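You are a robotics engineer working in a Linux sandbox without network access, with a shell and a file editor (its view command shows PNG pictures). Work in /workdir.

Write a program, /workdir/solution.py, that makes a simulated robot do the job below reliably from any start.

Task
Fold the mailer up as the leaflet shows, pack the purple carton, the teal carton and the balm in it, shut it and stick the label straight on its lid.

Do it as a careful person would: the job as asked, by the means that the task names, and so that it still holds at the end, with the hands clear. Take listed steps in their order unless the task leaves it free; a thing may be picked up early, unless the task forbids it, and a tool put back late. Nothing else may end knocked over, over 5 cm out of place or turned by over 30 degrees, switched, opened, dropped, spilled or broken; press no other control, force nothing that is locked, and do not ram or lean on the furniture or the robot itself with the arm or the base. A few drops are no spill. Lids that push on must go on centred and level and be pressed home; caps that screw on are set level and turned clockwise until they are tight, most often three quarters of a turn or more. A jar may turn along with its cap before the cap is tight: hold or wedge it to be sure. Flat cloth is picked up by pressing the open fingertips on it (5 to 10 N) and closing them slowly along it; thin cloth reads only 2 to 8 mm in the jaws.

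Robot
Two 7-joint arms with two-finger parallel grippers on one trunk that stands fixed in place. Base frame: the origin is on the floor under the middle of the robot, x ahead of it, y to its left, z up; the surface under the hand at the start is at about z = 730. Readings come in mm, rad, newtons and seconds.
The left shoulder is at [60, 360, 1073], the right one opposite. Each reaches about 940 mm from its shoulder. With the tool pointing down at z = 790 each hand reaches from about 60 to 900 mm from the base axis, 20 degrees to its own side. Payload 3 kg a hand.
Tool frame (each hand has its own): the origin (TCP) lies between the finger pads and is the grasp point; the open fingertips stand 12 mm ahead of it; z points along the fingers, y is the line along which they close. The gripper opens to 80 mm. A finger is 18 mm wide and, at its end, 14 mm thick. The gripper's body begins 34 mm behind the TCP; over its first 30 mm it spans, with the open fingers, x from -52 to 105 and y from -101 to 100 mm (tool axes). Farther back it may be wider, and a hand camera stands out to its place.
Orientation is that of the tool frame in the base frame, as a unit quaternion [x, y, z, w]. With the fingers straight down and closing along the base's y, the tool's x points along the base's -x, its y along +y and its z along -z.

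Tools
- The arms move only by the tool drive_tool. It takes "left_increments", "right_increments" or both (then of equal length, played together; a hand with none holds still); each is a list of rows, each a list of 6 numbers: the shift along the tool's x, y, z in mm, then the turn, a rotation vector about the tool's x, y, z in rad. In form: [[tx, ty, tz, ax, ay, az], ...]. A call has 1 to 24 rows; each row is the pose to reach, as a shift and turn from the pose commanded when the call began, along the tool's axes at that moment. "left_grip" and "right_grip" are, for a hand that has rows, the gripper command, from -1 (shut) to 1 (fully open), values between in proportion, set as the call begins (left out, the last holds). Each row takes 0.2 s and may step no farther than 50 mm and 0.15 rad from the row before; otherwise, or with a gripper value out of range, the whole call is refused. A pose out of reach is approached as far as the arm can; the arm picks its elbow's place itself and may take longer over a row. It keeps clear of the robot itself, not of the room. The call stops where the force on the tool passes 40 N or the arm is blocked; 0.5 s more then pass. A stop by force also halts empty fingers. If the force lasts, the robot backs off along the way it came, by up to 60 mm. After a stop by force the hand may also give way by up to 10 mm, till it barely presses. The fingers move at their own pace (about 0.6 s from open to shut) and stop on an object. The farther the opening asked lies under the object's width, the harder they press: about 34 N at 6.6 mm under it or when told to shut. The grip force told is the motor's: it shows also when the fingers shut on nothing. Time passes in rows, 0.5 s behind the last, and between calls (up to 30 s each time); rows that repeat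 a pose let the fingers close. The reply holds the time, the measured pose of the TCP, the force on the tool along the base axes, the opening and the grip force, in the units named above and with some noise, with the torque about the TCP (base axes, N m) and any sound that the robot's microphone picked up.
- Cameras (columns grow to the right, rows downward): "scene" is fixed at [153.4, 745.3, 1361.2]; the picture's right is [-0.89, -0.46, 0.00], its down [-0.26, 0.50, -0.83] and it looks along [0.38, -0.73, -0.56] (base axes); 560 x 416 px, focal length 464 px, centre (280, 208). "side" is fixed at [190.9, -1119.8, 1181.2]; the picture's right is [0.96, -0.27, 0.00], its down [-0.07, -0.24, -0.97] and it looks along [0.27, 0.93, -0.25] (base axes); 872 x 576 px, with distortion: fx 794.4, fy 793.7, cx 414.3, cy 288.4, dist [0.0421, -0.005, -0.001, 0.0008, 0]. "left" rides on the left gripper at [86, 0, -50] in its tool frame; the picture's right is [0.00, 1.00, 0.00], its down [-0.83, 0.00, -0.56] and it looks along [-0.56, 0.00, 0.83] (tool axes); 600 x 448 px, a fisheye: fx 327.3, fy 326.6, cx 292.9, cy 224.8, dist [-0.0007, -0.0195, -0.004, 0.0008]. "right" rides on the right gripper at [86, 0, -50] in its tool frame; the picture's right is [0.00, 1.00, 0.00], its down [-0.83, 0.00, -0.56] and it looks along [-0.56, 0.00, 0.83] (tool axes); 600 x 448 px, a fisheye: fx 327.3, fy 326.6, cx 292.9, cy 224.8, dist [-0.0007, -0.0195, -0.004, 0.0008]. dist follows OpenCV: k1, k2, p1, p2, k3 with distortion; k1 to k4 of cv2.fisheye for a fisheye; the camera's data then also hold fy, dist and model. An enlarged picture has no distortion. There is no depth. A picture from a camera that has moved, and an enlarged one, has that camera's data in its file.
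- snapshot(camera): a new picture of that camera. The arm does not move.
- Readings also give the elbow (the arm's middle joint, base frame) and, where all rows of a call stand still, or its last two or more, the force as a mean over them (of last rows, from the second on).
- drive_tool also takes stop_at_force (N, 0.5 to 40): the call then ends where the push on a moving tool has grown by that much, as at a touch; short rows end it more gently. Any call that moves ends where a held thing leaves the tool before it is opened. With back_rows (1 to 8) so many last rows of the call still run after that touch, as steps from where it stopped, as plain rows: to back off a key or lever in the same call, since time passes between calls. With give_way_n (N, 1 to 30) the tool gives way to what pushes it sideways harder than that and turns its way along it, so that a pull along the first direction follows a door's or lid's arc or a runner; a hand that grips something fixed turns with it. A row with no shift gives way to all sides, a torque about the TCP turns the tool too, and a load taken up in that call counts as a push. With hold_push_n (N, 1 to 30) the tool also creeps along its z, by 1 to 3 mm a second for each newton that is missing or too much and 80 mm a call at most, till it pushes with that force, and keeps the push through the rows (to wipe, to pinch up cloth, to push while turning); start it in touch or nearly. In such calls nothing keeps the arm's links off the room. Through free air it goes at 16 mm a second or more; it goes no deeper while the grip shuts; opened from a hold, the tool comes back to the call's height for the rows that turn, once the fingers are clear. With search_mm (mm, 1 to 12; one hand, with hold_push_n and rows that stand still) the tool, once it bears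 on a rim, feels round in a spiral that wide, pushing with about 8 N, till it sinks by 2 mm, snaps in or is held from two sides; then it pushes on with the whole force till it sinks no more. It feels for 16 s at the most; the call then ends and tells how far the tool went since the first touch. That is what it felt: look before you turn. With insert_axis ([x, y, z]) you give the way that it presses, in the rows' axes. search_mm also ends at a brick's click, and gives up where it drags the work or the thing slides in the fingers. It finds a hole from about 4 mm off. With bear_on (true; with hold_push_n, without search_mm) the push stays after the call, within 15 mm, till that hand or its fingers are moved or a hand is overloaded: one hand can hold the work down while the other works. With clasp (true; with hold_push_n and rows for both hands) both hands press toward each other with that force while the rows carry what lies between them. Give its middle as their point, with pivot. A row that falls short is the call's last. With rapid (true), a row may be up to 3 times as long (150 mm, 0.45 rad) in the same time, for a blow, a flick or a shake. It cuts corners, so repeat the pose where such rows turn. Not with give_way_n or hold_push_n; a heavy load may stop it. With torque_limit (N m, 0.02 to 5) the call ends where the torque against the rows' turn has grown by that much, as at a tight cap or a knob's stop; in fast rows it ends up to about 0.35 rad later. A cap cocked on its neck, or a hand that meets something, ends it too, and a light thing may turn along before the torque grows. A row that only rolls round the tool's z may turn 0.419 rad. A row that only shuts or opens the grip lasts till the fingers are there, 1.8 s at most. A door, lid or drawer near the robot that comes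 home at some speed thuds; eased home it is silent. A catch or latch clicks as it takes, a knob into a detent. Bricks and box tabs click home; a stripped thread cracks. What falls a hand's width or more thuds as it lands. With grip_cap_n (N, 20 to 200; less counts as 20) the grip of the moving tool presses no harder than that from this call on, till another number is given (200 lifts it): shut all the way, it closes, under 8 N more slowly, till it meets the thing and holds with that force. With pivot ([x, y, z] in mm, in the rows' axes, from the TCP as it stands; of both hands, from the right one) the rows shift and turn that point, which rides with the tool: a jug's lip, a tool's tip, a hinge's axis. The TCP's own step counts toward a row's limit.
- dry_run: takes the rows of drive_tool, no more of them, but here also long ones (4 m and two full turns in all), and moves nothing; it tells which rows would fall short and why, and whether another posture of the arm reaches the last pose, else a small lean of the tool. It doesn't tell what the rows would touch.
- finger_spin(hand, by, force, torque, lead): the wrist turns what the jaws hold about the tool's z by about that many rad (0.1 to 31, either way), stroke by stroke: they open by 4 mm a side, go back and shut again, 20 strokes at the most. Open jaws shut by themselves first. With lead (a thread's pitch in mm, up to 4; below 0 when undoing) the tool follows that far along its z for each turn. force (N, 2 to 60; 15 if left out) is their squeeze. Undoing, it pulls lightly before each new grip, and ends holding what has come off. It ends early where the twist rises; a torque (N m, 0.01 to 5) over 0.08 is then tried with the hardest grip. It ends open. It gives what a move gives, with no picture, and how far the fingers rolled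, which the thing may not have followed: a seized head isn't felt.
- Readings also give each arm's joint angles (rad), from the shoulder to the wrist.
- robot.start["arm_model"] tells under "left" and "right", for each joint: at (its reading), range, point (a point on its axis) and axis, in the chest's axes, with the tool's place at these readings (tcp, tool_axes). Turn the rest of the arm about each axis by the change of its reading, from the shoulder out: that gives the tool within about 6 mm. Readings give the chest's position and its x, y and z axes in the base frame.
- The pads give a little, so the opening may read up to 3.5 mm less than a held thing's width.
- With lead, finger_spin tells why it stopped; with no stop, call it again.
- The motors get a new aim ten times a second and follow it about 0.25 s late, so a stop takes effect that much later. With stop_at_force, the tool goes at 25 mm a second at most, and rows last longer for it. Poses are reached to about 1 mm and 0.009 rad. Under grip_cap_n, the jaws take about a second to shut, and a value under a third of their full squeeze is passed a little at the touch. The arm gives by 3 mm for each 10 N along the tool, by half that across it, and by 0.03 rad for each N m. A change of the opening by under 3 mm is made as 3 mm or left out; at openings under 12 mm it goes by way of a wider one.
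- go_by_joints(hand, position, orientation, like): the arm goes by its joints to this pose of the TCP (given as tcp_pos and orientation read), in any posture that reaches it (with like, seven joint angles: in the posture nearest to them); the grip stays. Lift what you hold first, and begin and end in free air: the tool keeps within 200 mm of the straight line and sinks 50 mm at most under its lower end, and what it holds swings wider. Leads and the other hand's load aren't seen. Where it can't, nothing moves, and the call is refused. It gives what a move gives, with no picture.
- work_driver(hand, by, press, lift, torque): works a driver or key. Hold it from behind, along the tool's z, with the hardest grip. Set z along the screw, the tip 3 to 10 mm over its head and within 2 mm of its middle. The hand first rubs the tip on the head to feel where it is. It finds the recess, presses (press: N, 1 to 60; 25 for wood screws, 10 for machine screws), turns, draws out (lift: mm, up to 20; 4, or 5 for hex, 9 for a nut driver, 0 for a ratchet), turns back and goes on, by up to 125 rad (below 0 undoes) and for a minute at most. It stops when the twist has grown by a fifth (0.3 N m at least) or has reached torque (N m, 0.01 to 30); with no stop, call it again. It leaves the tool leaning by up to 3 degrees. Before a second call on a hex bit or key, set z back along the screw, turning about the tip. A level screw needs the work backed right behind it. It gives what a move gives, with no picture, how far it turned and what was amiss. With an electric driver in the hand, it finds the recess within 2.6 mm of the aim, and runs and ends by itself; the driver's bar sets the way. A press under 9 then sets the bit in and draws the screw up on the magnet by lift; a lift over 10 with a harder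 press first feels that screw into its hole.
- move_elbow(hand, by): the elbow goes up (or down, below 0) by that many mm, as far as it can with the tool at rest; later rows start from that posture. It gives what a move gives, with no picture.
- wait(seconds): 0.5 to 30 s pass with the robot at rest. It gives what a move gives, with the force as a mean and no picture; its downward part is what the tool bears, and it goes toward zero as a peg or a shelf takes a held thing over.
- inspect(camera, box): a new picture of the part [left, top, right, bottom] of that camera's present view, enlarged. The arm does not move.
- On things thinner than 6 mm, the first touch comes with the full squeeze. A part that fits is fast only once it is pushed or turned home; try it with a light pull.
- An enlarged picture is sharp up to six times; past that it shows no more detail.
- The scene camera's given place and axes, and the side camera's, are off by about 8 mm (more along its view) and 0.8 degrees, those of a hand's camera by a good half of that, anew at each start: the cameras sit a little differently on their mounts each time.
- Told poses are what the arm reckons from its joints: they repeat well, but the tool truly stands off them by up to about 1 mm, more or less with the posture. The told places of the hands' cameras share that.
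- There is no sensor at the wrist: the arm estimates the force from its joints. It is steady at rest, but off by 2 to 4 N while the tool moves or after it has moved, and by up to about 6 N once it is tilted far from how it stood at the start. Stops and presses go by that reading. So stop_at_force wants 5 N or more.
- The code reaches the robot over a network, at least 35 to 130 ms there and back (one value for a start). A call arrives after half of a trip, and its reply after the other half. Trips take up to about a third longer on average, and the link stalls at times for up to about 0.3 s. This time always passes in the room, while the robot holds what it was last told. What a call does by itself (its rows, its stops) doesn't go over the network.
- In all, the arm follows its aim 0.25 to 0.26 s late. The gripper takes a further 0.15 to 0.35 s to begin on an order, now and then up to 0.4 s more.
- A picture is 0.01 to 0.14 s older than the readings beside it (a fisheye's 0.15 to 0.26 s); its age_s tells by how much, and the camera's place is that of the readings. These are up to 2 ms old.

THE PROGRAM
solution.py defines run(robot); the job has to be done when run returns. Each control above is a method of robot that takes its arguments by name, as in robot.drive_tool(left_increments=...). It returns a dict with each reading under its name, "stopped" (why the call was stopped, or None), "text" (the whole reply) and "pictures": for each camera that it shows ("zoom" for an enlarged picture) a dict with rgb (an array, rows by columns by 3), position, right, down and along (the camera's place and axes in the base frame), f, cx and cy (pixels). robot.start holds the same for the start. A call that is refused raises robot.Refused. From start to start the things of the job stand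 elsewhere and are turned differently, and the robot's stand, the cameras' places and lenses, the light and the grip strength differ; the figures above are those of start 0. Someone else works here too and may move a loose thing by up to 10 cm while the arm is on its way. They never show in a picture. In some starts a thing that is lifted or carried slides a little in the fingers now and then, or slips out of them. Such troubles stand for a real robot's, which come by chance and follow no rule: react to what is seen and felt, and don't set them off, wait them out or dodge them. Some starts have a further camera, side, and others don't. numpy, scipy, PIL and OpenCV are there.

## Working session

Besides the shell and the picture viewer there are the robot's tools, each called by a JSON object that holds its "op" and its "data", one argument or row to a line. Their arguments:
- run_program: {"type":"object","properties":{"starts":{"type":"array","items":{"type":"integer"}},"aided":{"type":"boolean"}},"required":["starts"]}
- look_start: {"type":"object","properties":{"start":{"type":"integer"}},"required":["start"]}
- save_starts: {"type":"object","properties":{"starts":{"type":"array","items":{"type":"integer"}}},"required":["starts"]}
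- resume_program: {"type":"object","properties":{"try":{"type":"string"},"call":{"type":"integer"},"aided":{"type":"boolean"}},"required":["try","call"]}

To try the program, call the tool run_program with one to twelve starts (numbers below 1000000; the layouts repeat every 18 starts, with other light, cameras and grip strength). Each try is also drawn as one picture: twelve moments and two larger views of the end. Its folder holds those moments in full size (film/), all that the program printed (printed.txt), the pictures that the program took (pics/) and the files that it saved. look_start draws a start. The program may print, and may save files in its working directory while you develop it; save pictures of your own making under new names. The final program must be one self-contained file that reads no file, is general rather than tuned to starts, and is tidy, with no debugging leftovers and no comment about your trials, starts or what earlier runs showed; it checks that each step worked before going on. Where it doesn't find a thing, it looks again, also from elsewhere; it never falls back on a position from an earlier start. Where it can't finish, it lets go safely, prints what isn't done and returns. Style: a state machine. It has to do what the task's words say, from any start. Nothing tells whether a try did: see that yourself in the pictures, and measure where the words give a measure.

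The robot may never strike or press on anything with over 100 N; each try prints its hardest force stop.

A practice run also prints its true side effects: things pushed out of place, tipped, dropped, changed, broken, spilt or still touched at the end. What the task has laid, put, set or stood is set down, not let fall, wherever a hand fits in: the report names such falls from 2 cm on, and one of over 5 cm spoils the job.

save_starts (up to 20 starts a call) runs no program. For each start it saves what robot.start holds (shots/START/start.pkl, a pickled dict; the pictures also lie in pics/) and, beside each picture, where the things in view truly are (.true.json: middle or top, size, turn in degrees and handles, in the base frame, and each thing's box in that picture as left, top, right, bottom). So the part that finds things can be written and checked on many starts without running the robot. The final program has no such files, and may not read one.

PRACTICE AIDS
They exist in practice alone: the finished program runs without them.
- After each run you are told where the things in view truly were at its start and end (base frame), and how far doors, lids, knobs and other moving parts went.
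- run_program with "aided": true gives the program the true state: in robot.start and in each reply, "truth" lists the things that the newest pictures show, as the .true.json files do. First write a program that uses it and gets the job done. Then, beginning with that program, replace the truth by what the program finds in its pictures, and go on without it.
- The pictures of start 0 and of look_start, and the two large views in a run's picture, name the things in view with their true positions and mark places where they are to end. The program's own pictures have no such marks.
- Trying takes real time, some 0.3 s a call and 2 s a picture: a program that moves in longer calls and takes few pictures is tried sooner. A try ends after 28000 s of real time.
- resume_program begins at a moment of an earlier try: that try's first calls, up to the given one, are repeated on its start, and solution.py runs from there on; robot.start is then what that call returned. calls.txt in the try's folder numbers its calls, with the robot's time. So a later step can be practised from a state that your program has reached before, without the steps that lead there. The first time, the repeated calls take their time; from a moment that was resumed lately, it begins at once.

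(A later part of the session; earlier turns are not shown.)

```bash
cd /workdir && wc -l src/*.py && cat src/g_job.py
```

```text
  132 src/a_geometry.py
   83 src/b_card.py
  442 src/c_vision.py
  108 src/d_room.py
  157 src/e_arms.py
   77 src/f_poses.py
  754 src/g_job.py
 1753 total

# ------------------------------------------------------------------------------------ the job

TRIES = 6


class Job:
    """The state machine. Each state does one step, checks it and names the state that follows."""

    def __init__(self, robot):
        self.robot, self.arms = robot, Arms(robot)
        self.mounts, self.gains = {s: np.zeros(6) for s in HAND}, {}
        self.mailer = self.room = None
        self.goods, self.in_hand = make_goods(), None
        self.unsure = []  # lists of angles that creases may have had since they were last seen
        self.views, self.slant = [], 0

    def run(self, state=("survey",)):
        visits, troubled = Counter(), False
        while state:
            visits[state] += 1
            if visits[state] > TRIES:
                self.give_up(state)
                return
            try:
                if troubled:
                    self.recover(visits[state])
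                state, troubled = self.step(state), False
            except Trouble as trouble:
                troubled = True
                print(f"{state[0]}: {trouble}")

    def step(self, state):
        return getattr(self, state[0])(*state[1:])

    def release(self):
        """Opens the fingers, unless they carry something, and takes the hands up from the work."""
        arms = self.arms
        for s in sorted(HAND, key=lambda s: -arms.pose(s)[2, 3]):
            if arms.pose(s)[2, 3] < TABLE + 195:
                arms.grip(s, max(30, arms.width(s) + 8))
                clear = drawn_back(arms.aim[s], 50)
                path = [clear, up(clear, max(0, TABLE + 200 - clear[2, 3]))]
                try:
                    arms.go(s, path, step=25)
                except Trouble:
                    arms.call("move_elbow", hand=HAND[s], by=300)
                    arms.swing(s, self.aside(s))

    def recover(self, attempt):
        """Lets go and looks at the mailer anew; each attempt begins in another posture."""
        self.release()
        self.arms.usual_roll = ROLLS[(attempt - 1) // 2 % len(ROLLS)]
        if self.room:
            self.observe()
        self.arms.usual_roll = ROLLS[0]

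    def give_up(self, state):
        try:
            if RIGHT in self.arms.carrying:
                self.put_back()
            self.release()
        except Trouble as trouble:
            print(f"The hands could not be drawn back: {trouble}")
        print(f"Not done: {state[0].replace('_', ' ')}, and the steps after it.")

    @staticmethod
    def require(condition, trouble):
        if not condition:
            raise Trouble(trouble)

    # ------------------------------------------------------------------------------ looking

    def pictures(self, sides=(LEFT, RIGHT)):
        self.arms.rest()
        hands = {s: (self.arms.pose(s), self.arms.width(s)) for s in HAND}
        pictures = {s: self.robot.snapshot(camera=HAND[s])["pictures"][HAND[s]] for s in sides}
        return [View(picture, s, hands, self.mounts, self.gains) for s, picture in pictures.items()]

    def lookout(self, s, yaw=80, side=200, height=260):
        x, y = moved(self.mailer.pose, [40, 0, 0])[:2]
        return put(downward(-yaw * s), TIP, [np.clip(x, 450, 600), y + s * side, TABLE + height])

    @staticmethod
    def aside(s):
        return frame([480, 560 * s, TABLE + 320], downward(-50 * s))

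    def withdraw(self, **where):
        """Takes both hands up and apart, to where they look at the mailer from its sides."""
        arms, paths = self.arms, {}
        for s in sorted(HAND, key=lambda s: -arms.aim[s][2, 3]):
            goal = self.lookout(s, **where)
            if arms.twisted(s, 1.2):
                arms.go(s, arms.over(s, goal)[0])
                arms.swing(s, goal)
            path = arms.over(s, goal)[:-1]
            paths[s] = path[1:] if arms.aim[s][2, 3] > TABLE + 190 else path
        arms.move(paths, 80)
        for s in HAND:
            if arms.twisted(s, 0.22):
                arms.swing(s, arms.aim[s])

    def stand_by(self, s):
        """Takes a hand out of the other's way."""
        if apart(self.arms.aim[s], self.aside(s))[0] > 20:
            self.arms.go(s, self.arms.over(s, self.aside(s)))

    def slack(self, mailer):
        """How far each crease may be from its last known angle."""
        def lifted(name):
            return any(abs(mailer.angles[crease]) > 4 for crease in lineage(name))

        slack = {name: 6.0 if lifted(name) else 0.7 for name in mailer.angles}
        slack.update({name: 10.0 for choice in self.unsure for name in choice[0]})
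        return slack

    def locate(self, views):
        """The best fit of the mailer to some views; where it is not as expected, it is searched for."""
        def refined(guess):
            guess = best_folds(views, guess, self.unsure)
            return Fit(views, guess, self.slack(guess))

        fit = refined(self.mailer)
        if fit.share < 0.8:
            fit = max(fit, refined(search_mailer(views, self.mailer)), key=lambda f: f.share)
        return fit

    def observe(self):
        """Finds the mailer and its folds anew, from further viewpoints if need be."""
        self.views = []
        for where in ({}, {"yaw": 40, "side": 170, "height": 330}, {"yaw": 110, "side": 240, "height": 240}):
            self.withdraw(**where)
            self.views = self.views[-2:] + self.pictures()
            fit = self.locate(self.views)
            if fit.share > 0.65 and fit.doubt < 1.5:
                self.mailer, self.unsure = fit.mailer, []
                return
        raise Trouble("the mailer is not found")

    def confirm(self):
        """A last look before the hands touch the mailer: it must still lie where it was seen."""
        arms, known = self.arms, self.mailer.place

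        def unmoved(mailer):
            return np.hypot(*(mailer.place - known)[:2]) < 4 and abs(mailer.place[2] - known[2]) < 2.5

        fit = Fit(self.pictures(), self.mailer, self.slack(self.mailer), reaches=(8, 5, 3, 2))
        if sum(fit.expected.values()) < 25 or fit.share > 0.45 and unmoved(fit.mailer):
            return
        poses, widths = dict(arms.aim), dict(arms.aimed_width)
        self.observe()
        self.require(unmoved(self.mailer), "the mailer has been moved")
        arms.both(lambda s: arms.over(s, poses[s]), widths)

    def hover(self, poses, width=None, **options):
        """Brings hands from above to poses near the mailer, and makes sure that it is still there."""
        self.arms.move({s: self.arms.over(s, pose) for s, pose in poses.items()}, width, **options)
        self.confirm()

    def pinch(self, s):
        self.arms.grip(s, 0)
        self.require(self.arms.width(s) < 14, "the fingers do not close on the board")

    def angle(self, *crease):
        return self.mailer.angles[crease if len(crease) > 1 else crease[0]]

    def expect(self, angles, *choices):
        self.mailer = self.mailer.copy(angles=angles)
        self.unsure += choices

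    # ------------------------------------------------------------------------------- states

    def survey(self):
        """Finds the blank, the table's edge and the label, and calibrates the hand cameras."""
        arms, views = self.arms, []
        for x, y, yaw, lean, z in ((400, 185, 0, 14, 360), (520, 200, 80, 0, 290)):
            arms.both(lambda s: frame([x, 90 + s * y, TABLE + z], downward(-yaw * s, lean)), 80)
            views += self.pictures()
        for s in HAND:
            self.mounts[s][:] = 0
        self.mailer = Fit(views, find_blank(views), calibrate=True).mailer
        x, y = moved(self.mailer.pose, [40, 0, 0])[:2]
        for dx, dy, yaw, z in ((-50, 150, 50, 180), (70, 210, 0, 290)):
            arms.both(lambda s: frame([max(440, x + dx), min(y, 220) + s * dy, TABLE + z], downward(-yaw * s)))
            views += self.pictures()
        fit = Fit(views, self.mailer, calibrate=True, reaches=(10, 7, 5, 3, 3, 2, 2))
        self.require(fit.share > 0.6, "the blank is not found")
        edge = find_table_edge(views)
        self.require(edge, "the table's edge is not found")
        label = find_label(views, Plan(edge, 900, -500, 700, 4))
        self.require(label is not None, "the label is not found")
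        self.mailer, self.room = fit.mailer, Room(edge, label)
        self.room.update(views, self.mailer)
        return ("free_blank",)

    def free_blank(self):
        """Slides the blank away from a cloth that touches it."""
        if self.room.snag(self.mailer).any():
            self.drag([self.room.way_out(self.mailer)])
            self.look_for_cloth()
        return ("pull_off_cloth",) if self.room.snag(self.mailer).any() else ("slide_to_edge",)

    def look_for_cloth(self):
        self.observe()
        self.room.lain[:] = False
        self.room.update(self.views, self.mailer)

    def pull_off_cloth(self):
        """The cloth has come along: one hand holds the blank while the other draws the cloth back to its heap."""
        arms, points, snag = self.arms, self.room.plan.points, self.room.snag(self.mailer)
        if snag.any():
            contact = points[snag].mean(0)
            bearing = math.degrees(math.atan2(*(points[self.room.cloth > 0].mean(0) - contact)[::-1]))
            yaw = np.clip(bearing - 90, -40, 40)

            def hand(s, outward, z):
                return put(downward(yaw - 90 * s), TIP, [*contact + outward * heading(bearing), TABLE + z])

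            hold = hand(RIGHT, -210, CARD)
            self.hover({LEFT: hand(LEFT, 12, 90), RIGHT: up(hold, 90)}, 80)
            arms.go(LEFT, hand(LEFT, 12, 4), step=8)
            arms.grip(LEFT, 0)
            arms.go(LEFT, hand(LEFT, 12, 12))
            arms.press(RIGHT, hold, 13)
            arms.go(LEFT, hand(LEFT, 125, 12), step=1.5, retries=4)
            arms.grip(LEFT, 80)
            arms.both(lambda s: up(arms.aim[s], 90), step=15)
            self.look_for_cloth()
        return ("free_blank",)

    def slide_to_edge(self):
        """Slides the blank square to the robot, with its front wall over the table's edge."""
        edge = self.room.edge
        for _ in range(10):
            goal = self.room.best_place("front", x_range=(edge + 80, edge + 110))
            x, y, yaw = self.mailer.place
            overhang = edge - moved(self.mailer.pose, [-LID_HINGE, -42, 0])[0]
            if abs(wrap(yaw)) < 4 and 9 < overhang < 50 and abs(x - goal[0]) < 25 and abs(y - goal[1]) < 20:
                return ("fold_front",)
            self.drag(self.room.route(self.mailer.place, goal)[1:6])
            self.observe()
            self.room.update(self.views, self.mailer)
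        raise Trouble("the blank does not follow the fingers")

    def drag(self, places):
        arms, start = self.arms, self.mailer.place
        across = spin((0, 0, 1), -start[2] - wrap(places[-1][2] - start[2]) / 2)

        def hand(s, place, z):
            return on_table(*place) @ frame([30, 0, 0], across) @ put(downward(-90 * s), TIP, [0, s * 130, z])

        self.hover({s: hand(s, start, 90) for s in HAND}, 40)
        arms.both(lambda s: hand(s, start, 10))
        arms.both(lambda s: hand(s, start, -1), step=3)
        arms.both(lambda s: [hand(s, place, -1) for place in places], step=8, turn=0.03)
        self.mailer = self.mailer.copy(places[-1])
        arms.both(lambda s: hand(s, places[-1], 60))

    def fold_front(self):
        """One hand holds the blank down; a finger of the other lifts the front wall and overbends it."""
        if self.angle("front") > 76:
            return ("make_room", "lid", "fold_wings")
        if self.angle("front") < 12 and moved(self.mailer.pose, [-LID_HINGE, -42, 0])[0] > self.room.edge - 6:
            return ("slide_to_edge",)
        arms, box, gap, start = self.arms, self.mailer.pose, 56, max(0, self.angle("front") - 5)
        hold = box @ put(downward(-90, -2, 22), [9, 0, 12], [92, 55, 4])

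        def lift(a, bite=0.0):
            depth, radius = (7, 62.5 - bite) if a <= 78 else (0, np.interp(a, [78, 110], [55.5, 46]))
            place = [-HALF_DEPTH - radius * cos(a) - 1.5 * sin(a), -42, 1.5 + radius * sin(a) - 1.5 * cos(a)]
            return box @ put(downward(90, -12, -15), [0, gap / 2, 12 - depth], place)

        self.hover({LEFT: up(hold, 80), RIGHT: up(lift(start, -8), 80)}, {LEFT: 80, RIGHT: gap})
        arms.move({LEFT: up(hold, 8), RIGHT: up(lift(start, -8), 20)})
        arms.press(LEFT, hold, 8)
        self.expect({"front": 85}, sweep_of("front", 0, 100))
        arms.go(RIGHT, [lift(start, bite) for bite in (-8, 0, 3)], step=8)
        angles = [a for a in (5, 10, 15, 20, 30, 40, 50, 60, 70, 78, 90, 100, 110, 120, 130, 152) if a > start]
        arms.go(RIGHT, [lift(a, np.interp(a, [15, 45], [3, 0])) for a in angles], step=8)
        arms.wait(6)
        arms.go(RIGHT, [lift(a) for a in (137, 122, 107, 92)] + [lift(70, -6)], step=14)
        arms.both(lambda s: up(arms.aim[s], 90))
        self.observe()
        self.require(self.angle("front") > 76, "the front wall does not stand")
        return ("make_room", "lid", "fold_wings")

    def make_room(self, part, *then):
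        """Slides the mailer by its front wall to where the next part of the job has room."""
        arms = self.arms
        for _ in range(3):
            start, goal = self.mailer.place, self.room.best_place(part)
            if np.abs(start[:2] - goal[:2]).max() < 9 and abs(wrap(start[2] - goal[2])) < 3:
                break
            pinch = front_pinch(RIGHT, -32, self.angle("front"), z=40)
            watch = self.lookout(LEFT, side=220 + max(0, goal[1] - start[1]))
            self.hover({LEFT: watch, RIGHT: up(self.mailer.pose @ pinch, 70)}, {RIGHT: 44}, grip_cap_n=200)
            arms.go(RIGHT, self.mailer.pose @ pinch, step=15)
            self.pinch(RIGHT)
            arms.go(RIGHT, on_table(*goal) @ pinch, step=10, turn=0.04)
            self.mailer = self.mailer.copy(goal)
            arms.let_go(RIGHT)
            self.observe()
            self.room.update(self.views, self.mailer)
        return then

    def fold_wings(self):
        """Both hands squeeze the lid's wings up by their edges, then push them over."""
        arms, box, u, length, gap = self.arms, self.mailer.pose, 198, 54, 60

        def least():
            return min(self.angle("wing", s) for s in HAND)

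        def edge(s, a, bite):
            place = [u, s * (WING_HINGE + (length - bite) * cos(a) + 1.5 * sin(a)), (length - bite) * sin(a) + 0.5]
            return box @ put(downward(0, 0, s * 4), [0, s * gap / 2, 12], place)

        def push(s, a, radius, lower=12.0):
            place = [u, s * (WING_HINGE + radius * cos(a) + 1.5 * sin(a)), max(1, 1.5 + radius * sin(a) - 1.5 * cos(a) - lower)]
            return box @ put(downward(-90 * s, 0, s * max(0, a - 90) * 0.2), [-9, 0, 12], place)
< truncated lines 329-469 >
...(s, [finger(*p, 1) for p in ((39, 0, 50, 0, 0), (55, 2, 50, 0, 4), (70, 6, 51, 0, 8), (85, 12, 52, 0, 12))], step=8)
            arms.go(s, [finger(87, fold, 52, 64, 15, 1) for fold in (30, 45, 60)], 64, step=6)
            if back < 83:
                arms.let_go(helper, rise=75)
                arms.go(helper, up(wing(back), 70), 40)
                arms.go(helper, wing(back), step=15)
                self.pinch(helper)
                arms.go(helper, wing(91), step=8)
            arms.go(s, [finger(outer, fold, 39, 64, 15, 0) for outer, fold in ((87, 78), (87, 92), (88, 105))], step=5)
            for fold, distance, gap, lean in ((120, 40, 50, 12), (135, 41, 41, 9), (150, 41, 33, 6), (165, 40, 23, 2)):
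                arms.go(s, [finger(89, fold, distance, gap, lean, 0)] * 2, gap, step=6)
                if fold == 135 and back >= 83:
                    self.step_aside(helper)
            self.seat(s, held=back < 83)
            self.observe()
            self.require(self.locked(s), "a side wall is not locked")
        return ("roll_side", LEFT) if s == RIGHT else ("make_room", "shutting", "pick", 0)

    def locked(self, s):
        return self.angle("outer", s) > 82 and self.angle("top", s) + self.angle("inner", s) > 160

    def step_aside(self, s, width=30):
        self.arms.grip(s, width)
        clear, axes = drawn_back(self.arms.aim[s], 42), self.mailer.pose[:3, :3]
        self.arms.go(s, [frame(axes @ shift) @ clear for shift in ((0, 0, 0), (0, s * 60, 15), (0, s * 170, 110))])

    def seat(self, s, held):
        """Squeezes a rolled wall flat and pushes it down till its tabs click into their slots."""
        arms, box = self.arms, self.mailer.pose

        def wall(z, rock=0):
            return box @ put(downward(0, rock), TIP, [0, s * 94.7, z])

        arms.go(s, [wall(z) for z in (24, 24, 25, 26)], 0)
        for _ in range(5):
            if arms.width(s) < 10.5:
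                break
            arms.go(s, [wall(26, rock) for rock in (4, -4, 0)], turn=0.05)
        arms.go(s, [wall(24)] * 2, grip_cap_n=20)
        for _ in range(3):
            rocking = [arms.aim[s] @ about((0, 1, 0), TIP, a) for a in (0, 0, 0, 0, 0, 0, 2, 4, 2, 0, -2, -4, -2, 0)]
            arms.go(s, rocking, hold_push_n=26)
            arms.aim[s] = up(arms.pose(s), -arms.force(s)[2] / STIFFNESS)
            if "click" in arms.last["text"]:
                break
        arms.go(s, wall(18), step=5, grip_cap_n=200)
        if held:
            self.step_aside(-s)
        arms.grip(s, 26)
        arms.go(s, wall(100))

    def approach(self, good):
        """Looks for one of the goods beside the mailer, brings the hand over it and makes sure that it is still there."""
        arms, plan, y = self.arms, Plan(self.room.edge, 950, -480, 350, 3), self.mailer.place[1] - 310
        for x, yaw in ((680, 0), (680, 120), (560, -50), (720, 60), (480, 30)):
            arms.go(RIGHT, arms.over(RIGHT, frame([x, y, TABLE + 290], downward(yaw))), 80)
            if good.find(*self.pictures([RIGHT]), plan, self.mailer):
                arms.go(RIGHT, arms.over(RIGHT, up(self.grasp(good), 100), TABLE + 170), 42, grip_cap_n=20)
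                if good.shows(*self.pictures([RIGHT]), 8):
                    return
        raise Trouble(f"the {good.name} is not found")

    def packed(self, good):
        """Looks into the box, if need be from a second side, as a top may glare."""
        arms = self.arms
        for yaw, v in ((0, 0), (70, -40)):
            arms.go(RIGHT, arms.over(RIGHT, self.mailer.pose @ put(downward(yaw), TIP, [10, v, 195])), 80)
            if good.share_in(*self.pictures([RIGHT]), self.mailer) > 0.35:
                return True
        return False

    def grasp(self, good):
        return put(downward((good.place[2] + 60) % 180 - 60), TIP, [*good.place[:2], good.top - GRASP_DEPTH])

    def pick(self, number):
        """Takes one of the goods by its sides and lifts it, unless it lies in the box."""
        arms, good = self.arms, self.goods[number]
        self.stand_by(LEFT)
        if good.lifted and self.packed(good):
            return ("pick", number + 1) if number + 1 < len(self.goods) else ("crease_tuck",)
        self.approach(good)
        grasp = self.grasp(good)
        arms.go(RIGHT, arms.over(RIGHT, up(grasp, 25), TABLE + 100))
        arms.go(RIGHT, grasp, step=10)
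        arms.grip(RIGHT, 0)
        self.require(abs(arms.width(RIGHT) - good.size[1]) < 6, f"the {good.name} is not in the fingers")
        good.lifted, self.in_hand = True, good
        arms.carrying.add(RIGHT)
        return ("lay_in", number)

    def lay_in(self, number):
        """Carries the held thing round the open lid and sets it down in its berth."""
        arms, good = self.arms, self.goods[number]
        if RIGHT in arms.carrying and arms.width(RIGHT) > 15:
            berth, beside = (self.mailer.pose @ put(downward(0), TIP, place)
                             for place in ([3, good.berth, 23.5], [10, -165, 110]))
            arms.go(RIGHT, arms.over(RIGHT, beside, TABLE + 122) + [up(berth, 87)], step=30)
            self.confirm()
            arms.go(RIGHT, up(berth, 30), step=25)
            arms.go(RIGHT, berth, step=10)
        arms.carrying.clear()
        arms.grip(RIGHT, 33)
        arms.go(RIGHT, up(arms.aim[RIGHT], 70))
        return ("pick", number)

    def put_back(self):
        arms, grasp = self.arms, self.grasp(self.in_hand)
        arms.go(RIGHT, arms.over(RIGHT, up(grasp, 20)))
        arms.go(RIGHT, grasp, step=10)
        arms.carrying.clear()

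    def opening(self):
        return 180 - self.angle("back") - self.angle("lid")

    def hold_box(self, other, width):
        """The right hand pinches the right side wall while the left comes to a pose."""
        arms, hold = self.arms, self.mailer.pose @ put(downward(0, -20), TIP, [-38, -94.7, 40])
        self.hover({RIGHT: drawn_back(hold, 80), LEFT: other}, {RIGHT: 30, LEFT: width}, grip_cap_n=200)
        arms.go(RIGHT, hold, step=15)
        self.pinch(RIGHT)
        arms.go(RIGHT, up(hold, -2))

    def crease_tuck(self):
        """Lifts the lid by its tuck flap, pinches the flap and bends it over."""
        self.observe()
        if self.angle("tuck") > 50:
            return ("shut_lid",)
        arms, box, gap, v = self.arms, self.mailer.pose, 56, 40

        def far(point, lean):
            return box @ lid_finger(point, v, gap / 2, lean)

        def ramp(opening, lean):
            return far(on_tuck(opening, 0, 56) - 15 * lid_way(90 + lean), lean)

        def pinch(opening, fold):
            return box @ lid_finger(on_tuck(opening, fold, 35, 0), v, 0, opening - fold - 90)

        self.hold_box(far((250, 170), 10), gap)
        arms.go(LEFT, far((250, 100), 25))
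        self.expect({"tuck": 71, "lid": -73}, sweep_of("lid", -100, -40), sweep_of("tuck", 0, 90, 15))
        arms.go(LEFT, [far((248, 45), 28), ramp(183, 28), ramp(170, 30), ramp(160, 34), ramp(150, 38), pinch(131, 0)], step=12)
        self.pinch(LEFT)
        arms.go(LEFT, [pinch(*p) for p in ((138, 15), (146, 32), (154, 50), (162, 70))], step=12, turn=0.1)
        self.step_aside(RIGHT, 26)
        arms.go(LEFT, [pinch(*p) for p in ((168, 90), (173, 108), (176, 126))], step=12, turn=0.1)
        arms.wait(3)
        arms.go(LEFT, [pinch(168, 100), pinch(160, 75)], step=12)
        arms.grip(LEFT, 30)
        arms.go(LEFT, drawn_back(arms.aim[LEFT], 50))
        self.observe()
        self.require(self.angle("tuck") > 50, "the tuck flap is not creased")
        return ("shut_lid",)

    def shut_lid(self):
        """Brings the lid over by its tuck flap, steers the flap behind the front wall and presses the lid home."""
        if self.opening() < 6:
            return ("take_label",)
        arms, box = self.arms, self.mailer.pose

        def behind(opening, fold, v=40.0):
            return box @ lid_finger(on_tuck(opening, fold, 44), v, -20 - FINGER)

        def hooked(opening, fold, v, gap=40):
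            return box @ lid_finger(on_tuck(opening, fold, 31), v, -gap / 2)

        def astride(opening, fold, on_flap, on_top):
            flap, top = on_tuck(opening, fold, on_flap), on_lid(opening, on_top)
            slope = math.degrees(math.atan2(*(top - flap)[::-1]))
            return box @ lid_finger((flap + top) / 2, 32, 0, -slope), np.linalg.norm(top - flap)

        def pressing(opening, gap):
            return box @ lid_finger(on_lid(opening, 62), 32, gap / 2)

        opening, fold = self.opening(), self.angle("tuck")
        if opening > 104:
            start = min(opening + 4, 170)
            self.hold_box(up(behind(start, 55), 60), 40)
            arms.go(LEFT, behind(start, 55), step=15)
            path = ((168, 72), (165, 85), (160, 94), (153, 102), (145, 102), (130, 102), (115, 102), (103, 102))
            arms.go(LEFT, [behind(*p) for p in path if p[0] < start] + [hooked(101, 102, 40), hooked(90, 102, 40)], step=10)
            self.step_aside(RIGHT, 26)
        else:
            start = hooked(opening + 2, fold - 10, 36)
            self.hover({LEFT: up(start, 50), RIGHT: self.lookout(RIGHT, side=280)}, {LEFT: 40})
            arms.go(LEFT, start, step=10)
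        self.expect({"lid": 90, "back": 90, "tuck": 89}, sweep_of("lid", -90, 90), sweep_of("tuck", 60, 100))
        path = ((85, 101, 40), (78, 96, 37), (70, 90, 34), (62, 86, 32))
        arms.go(LEFT, [hooked(*p) for p in path if p[0] < opening] or arms.aim[LEFT], step=10)
        stop = box @ put(spin((1, 0, 0), 24) @ downward(180, 38), [-9, 0, 12], [64, -33, 40])
        beside = [frame(box[:3, :3] @ shift) @ stop for shift in ((25, -190, 90), (25, -60, 35), (13, 0, 2))]
        away = box @ frame([110, -270, 230], downward(130))
        arms.swing(RIGHT, away)
        arms.go(RIGHT, beside, 80)
        arms.go(RIGHT, stop, step=5)
        arms.go(LEFT, [hooked(min(60, opening), 96, 32, 44), hooked(min(55, opening), 104, 32, 44)], 44, step=10)
        for shape in ((50, 110, 34, 38), (40, 116, 34, 48), (33, 118, 34, 55), (26, 118, 32, 60), (19, 114, 29, 62)):
            pose, gap = astride(*shape)
            arms.go(LEFT, pose, gap, step=5)
        arms.go(LEFT, pressing(17, gap + 14), gap + 14, step=5)
        arms.go(LEFT, [pressing(a, 80) for a in (17, 16, 14, 10, 5, 0, -2, -4)], 80, step=4)
        arms.wait(3)
        arms.go(LEFT, pressing(3, 80), step=2)
        arms.go(LEFT, up(arms.aim[LEFT], 120))
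        arms.go(RIGHT, beside[::-1] + [away])
        self.observe()
        self.require(self.opening() < 6, "the lid does not stay shut")
        return ("take_label",)

    def take_label(self):
        """Pinches the label's free end and peels it off the feeder."""
        arms = self.arms
        self.stand_by(RIGHT)
        arms.swing(RIGHT, frame([-80, -240, 0]) @ self.aside(RIGHT), roll=1.2)  # its shoulder gives the left wrist room
        for _ in range(3):
            seen = self.room.label
            arms.go(LEFT, arms.over(LEFT, put(downward(seen[2] - 90), TIP, [seen[0] + 30, seen[1] + 30, TABLE + 210])), 40)
            found = find_label(self.pictures([LEFT]), Plan(seen[0] - 200, seen[0] + 200, seen[1] - 200, seen[1] + 200, 3))
            self.require(found is not None, "the label is not found")
            self.room.label = found
            if np.hypot(*(found - seen)[:2]) < 25:
                break
        label = on_table(*self.room.label, TABLE + LABEL_HEIGHT)
        for self.slant in (0, 8, 14, 17, 20):
            grasp = label @ label_pinch([-31, 0, 0], self.slant)
            if arms.reaches(LEFT, [frame([-4, -4, z]) @ grasp for z in (70, 0)]):
                break
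        arms.go(LEFT, [up(grasp, 70), up(grasp, 35)], 62)
        arms.go(LEFT, grasp, step=10)
        arms.grip(LEFT, 0, grip_cap_n=20)
        arms.go(LEFT, up(grasp, 70), step=5)
        carried = self.mailer.pose @ label_pinch([*LABEL_BERTH, 200], self.slant)
        arms.go(LEFT, [frame([40, 40, 125]) @ grasp, carried])
        arms.swing(RIGHT, self.aside(RIGHT))
        arms.go(RIGHT, arms.over(RIGHT, self.mailer.pose @ BESIDE_LID))
        _, contrast = fit_rectangle(self.pictures([RIGHT]), self.room.label, LABEL, label[2, 3])
        self.require(contrast < 0.25, "the label is still on the feeder")
        arms.carrying.add(LEFT)
        return ("lay_label",)

    def lay_label(self):
        """Lays the label on the lid from its far end on, pins it and draws the fingers out from under it."""
        arms, box, (u, v) = self.arms, self.mailer.pose, LABEL_BERTH
        if LEFT not in arms.carrying:
            return ("press_label",)

        def laying(back, height):
            return box @ label_pinch([u + 45 - back, v + 1, LID_TOP - 0.5 + height + 6.5 * sin(self.slant)], self.slant)

        lean, away = downward(180, 38, -15), box @ BESIDE_LID
        pin = box @ put(lean, lowest_corner(lean), [u + 23, v, LID_TOP])
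        beside = [frame(box[:3, :3] @ shift) @ pin for shift in ((60, -120, 90), (20, -20, 30))]
        arms.go(LEFT, arms.over(LEFT, laying(49, 120)))
        arms.go(RIGHT, arms.over(RIGHT, away))
        self.confirm()
        arms.go(LEFT, laying(49, 70))
        arms.go(LEFT, [laying(*p) for p in ((49, 58), (53, 53), (61, 44), (67, 33), (71, 22), (73, 12))], step=5)
        arms.go(RIGHT, beside + [up(pin, 8)], 0)
        arms.go(RIGHT, up(pin, -4), step=3)
        arms.carrying.clear()
        arms.go(LEFT, [laying(73, 12), laying(70, 15), laying(67.5, 17.5)], 16)
        arms.go(LEFT, laying(100, 17.5), step=3)
        arms.go(LEFT, [laying(115, 50), laying(100, 150)], step=20)
        arms.go(RIGHT, [up(pin, 12)] + beside[::-1] + [away])
        self.observe()
        return ("press_label",)

    def stuck_label(self):
        """Where the label lies on the lid, in the mailer's frame."""
        guess = [*moved(self.mailer.pose, [*LABEL_BERTH, 0])[:2], self.mailer.place[2]]
        place, contrast = fit_rectangle(self.views, guess, LABEL, TABLE + LID_TOP, 20, np.arange(-20, 20.5))
        self.require(contrast > 0.11, "the label is not on the lid")
        return place

    def press_label(self):
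        """Presses the label down all along its length."""
        arms, label = self.arms, on_table(*self.stuck_label())
        spots = [label @ put(downward(180), TIP, [along, 0, LID_TOP - 0.5]) for along in (36, 18, 0, -18, -37)]
        arms.go(RIGHT, arms.over(RIGHT, up(spots[0], 40)), 18)
        for spot in spots:
            arms.go(RIGHT, [up(spot, 20), up(spot, 8)], step=20)
            arms.go(RIGHT, [up(spot, -4)] * 2, step=4)
            arms.go(RIGHT, up(spot, 20))
        return ("check",)

    def check(self):
        """A last look at the lid and the label."""
        self.observe()
        self.require(self.opening() < 6, "the lid has come open")
        self.require(abs(wrap(self.stuck_label()[2] - self.mailer.place[2])) < 5, "the label is askew")
        return None


def run(robot):
    Job(robot).run()
```

```bash
cd /workdir && sed -n 326,472p src/g_job.py
```

```text
            self.expect({("wing", s): 10 for s in HAND}, *(sweep_of(("wing", s), 0, 30) for s in HAND))
            arms.both(lambda s: [edge(s, 0, -6), edge(s, 0, 6.5)], step=4)
            arms.both(lambda s: [edge(s, a, 6.5) for a in (8, 16, 24, 31)], step=5)
            arms.both(lambda s: [edge(s, 20, 1), edge(s, 12, -8), up(edge(s, 12, -8), 35)], step=12)
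            self.observe()
            self.require(least() >= 6, "a wing does not rise")
            box = self.mailer.pose
        self.hover({s: up(push(s, 0, length + 6), 60) for s in HAND}, 0)
        arms.both(lambda s: up(push(s, 0, length + 6), 8))
        arms.both(lambda s: push(s, 0, length + 6), step=4)
        self.expect({("wing", s): 96 for s in HAND}, *(sweep_of(("wing", s), 0, 120, 12) for s in HAND))
        arms.both(lambda s: [push(s, a, length - bite) for a, bite in ((5, 1), (15, 2), (30, 2), (45, 1), (60, 0), (75, 0))]
                  + [push(s, a, 42, 0) for a in (90, 100, 110, 120, 130, 140, 150, 158, 162, 165, 167, 169)], step=8)
        arms.wait(2)
        arms.both(lambda s: [push(s, a, 42, 0) for a in (160, 140, 120, 100, 80)] + [up(push(s, 80, 42, 0), 40)], step=16)
        self.observe()
        self.require(least() > 80, "a wing does not stand")
        return ("fold_back",)

    def fold_back(self):
        """Breaks the creases of the back wall first, takes a new grip and then overbends them."""
        if self.angle("back") < 6:
            self.carry_lid(25, (8, 16, 24, 32, 40, 50, 60, 70), 2, (45, 20))
        if self.angle("back") < 58:
            self.carry_lid(-27, (16, 24, 32, 40, 50, 65, 80, 100, 115, 128, 140, 150), 7, (130, 110, 90))
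        self.require(self.angle("back") >= 58, "the back wall does not stand")
        return ("make_room", "sides", "fold_ears", RIGHT)

    def carry_lid(self, hold_at, forth, seconds, back):
        """One hand holds the base down; the other carries the level lid over it by a wing, and back."""
        arms, box = self.arms, self.mailer.pose
        start, slope = self.angle("back"), self.angle("back") + self.angle("lid")
        hold = box @ put(downward(0, -6), [9, 0, 12], [hold_at, -42, CARD])

        def wing(wall, lid_slope=0.0):
            return box @ lid_frame(wall, lid_slope) @ put(downward(0, 24), TIP, [LID_HINGE + 52, WING_HINGE, 19])

        self.hover({LEFT: up(wing(start, slope), 80), RIGHT: up(hold, 100)}, {LEFT: 40, RIGHT: 80})
        arms.move({LEFT: wing(start, slope), RIGHT: up(hold, 10)}, step=15)
        self.pinch(LEFT)
        arms.press(RIGHT, hold, 9)
        self.expect({"back": 0.8 * back[-1], "lid": -back[-1], ("wing", LEFT): 90}, back_shapes())
        arms.go(LEFT, [wing(a) for a in forth if a > start], step=5)
        arms.wait(seconds)
        arms.go(LEFT, [wing(a) for a in back], step=10)
        arms.let_go(LEFT)
        arms.go(RIGHT, up(hold, 110))
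        self.observe()

    def fold_ears(self, s):
        """One hand holds the far side flap down while the other twists both ears of a side in."""
        def standing_out():
            return [end for end in (FRONT, BACK) if self.angle("ear", s, end) < 72]

        if standing_out():
            arms = self.arms
            hold = self.mailer.pose @ put(downward(90 * s, 0, s * 15), [-9, 0, 12], [0, -s * 195, CARD])
            self.hover({-s: up(hold, 90)}, 80)
            arms.go(-s, up(hold, 12))
            arms.press(-s, hold, 8)
            for end in standing_out():
                self.twist_ear(s, end)
            arms.go(-s, up(hold, 110))
            self.observe()
            self.require(not standing_out(), "an ear still stands out")
        return ("fold_ears", LEFT) if s == RIGHT else ("crease_side", RIGHT)

    def twist_ear(self, s, end):
        arms, box, wall, now = self.arms, self.mailer.pose, self.angle(WALL[end]), self.angle("ear", s, end)
        yaw, lean, least = {(LEFT, BACK): (-90, 12, -15), (RIGHT, BACK): (90, 12, -15),
                            (LEFT, FRONT): (90, 0, 14), (RIGHT, FRONT): (90, 0, -4)}[s, end]
        start = max(now, least)

        def ear(turn, wall_angle=87.0):
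            swing = about((0, 0, s * end), (end * HALF_DEPTH, s * EAR_HINGE, 0), turn)
            return box @ wall_frame(end, wall_angle) @ swing @ put(
                downward(yaw, 0, s * lean), TIP, [end * HALF_DEPTH, s * (EAR_HINGE + 34), 40])

        arms.go(s, arms.over(s, up(ear(start, wall + 3), 75), TABLE + 150), 60)
        arms.go(s, ear(start, wall + 3), step=15)
        self.pinch(s)
        self.expect({("ear", s, end): 81}, sweep_of(("ear", s, end), -9, 90, 15))
        arms.go(s, [ear(a) for a in np.linspace(start, 140, 9)], turn=0.13)
        arms.wait(5)
        arms.go(s, [ear(a) for a in np.linspace(140, 84, 4)])
        arms.let_go(s, 24)

    def crease_side(self, s):
        """Rolls the box over a side's crease by its front wall, so that the side flap stays lifted."""
        if self.angle("outer", s) < 22:
            arms, box = self.arms, self.mailer.pose
            pinch = front_pinch(LEFT, -s * 45, self.angle("front") + 1, z=17)

            def rolled(a):
                return box @ up(about((-s, 0, 0), (0, s * HALF_WIDTH, CARD / 2), a) @ pinch, -2 * min(1, a / 20))

            self.stand_by(RIGHT)
            if s == LEFT:
                arms.swing(LEFT, self.lookout(LEFT), roll=-1.05)
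            self.hover({LEFT: up(rolled(0), 90)}, 40)
            arms.go(LEFT, up(rolled(0), 12), step=20)
            arms.go(LEFT, rolled(0), step=6)
            self.pinch(LEFT)
            self.expect({("outer", s): 39}, sweep_of(("outer", s), 0, 60))
            arms.go(LEFT, [rolled(a) for a in range(8, 81, 8)], step=14)
            arms.wait(6)
            arms.go(LEFT, [rolled(a) for a in range(72, -1, -8)], step=22)
            arms.let_go(LEFT, rise=65)
            self.observe()
            self.require(self.angle("outer", s) >= 22, "a side flap stays flat")
        return ("crease_side", LEFT) if s == RIGHT else ("make_room", "sides", "roll_side", RIGHT)

    def roll_side(self, s):
        """Stands a side wall up, rolls its inner half over the ears and presses its tabs home."""
        if self.angle("outer", s) < 22:
            return ("crease_side", s)
        if not self.locked(s):
            arms, box, helper = self.arms, self.mailer.pose, -s
            back, slope = self.angle("back"), self.angle("back") + self.angle("lid")

            def finger(outer, fold, distance, gap, lean, with_back):
                v, z = side_point(outer, fold, distance)
                return box @ put(downward(0, 0, s * lean), [0, -s * (gap / 2 + FINGER * with_back), 12], [0, s * v, z])

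            def wing(a):
                return box @ lid_frame(a, slope + a - back) @ put(downward(0, 22), TIP, [LID_HINGE + 54, helper * WING_HINGE, 22])

            hold = box @ front_pinch(helper, helper * 66, 89, 8, 38)
            start = finger(min(30, self.angle("outer", s) - 6), 0, 64, 0, 0, 1)
            self.hover({helper: up(hold, 70), s: up(start, 80)}, {helper: 44, s: 0}, grip_cap_n=200)
            arms.move({helper: hold, s: start}, step=15)
            self.pinch(helper)
            arms.go(helper, up(hold, -2))
            self.expect(side_shapes(s)[-1] | {"back": 88, "front": 88, ("ear", s, FRONT): 90, ("ear", s, BACK): 90}, side_shapes(s))
            arms.go(s, [finger(*p, 1) for p in ((39, 0, 50, 0, 0), (55, 2, 50, 0, 4), (70, 6, 51, 0, 8), (85, 12, 52, 0, 12))], step=8)
            arms.go(s, [finger(87, fold, 52, 64, 15, 1) for fold in (30, 45, 60)], 64, step=6)
            if back < 83:
                arms.let_go(helper, rise=75)
                arms.go(helper, up(wing(back), 70), 40)
                arms.go(helper, wing(back), step=15)
                self.pinch(helper)
                arms.go(helper, wing(91), step=8)
            arms.go(s, [finger(outer, fold, 39, 64, 15, 0) for outer, fold in ((87, 78), (87, 92), (88, 105))], step=5)
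            for fold, distance, gap, lean in ((120, 40, 50, 12), (135, 41, 41, 9), (150, 41, 33, 6), (165, 40, 23, 2)):
                arms.go(s, [finger(89, fold, distance, gap, lean, 0)] * 2, gap, step=6)
                if fold == 135 and back >= 83:
                    self.step_aside(helper)
```

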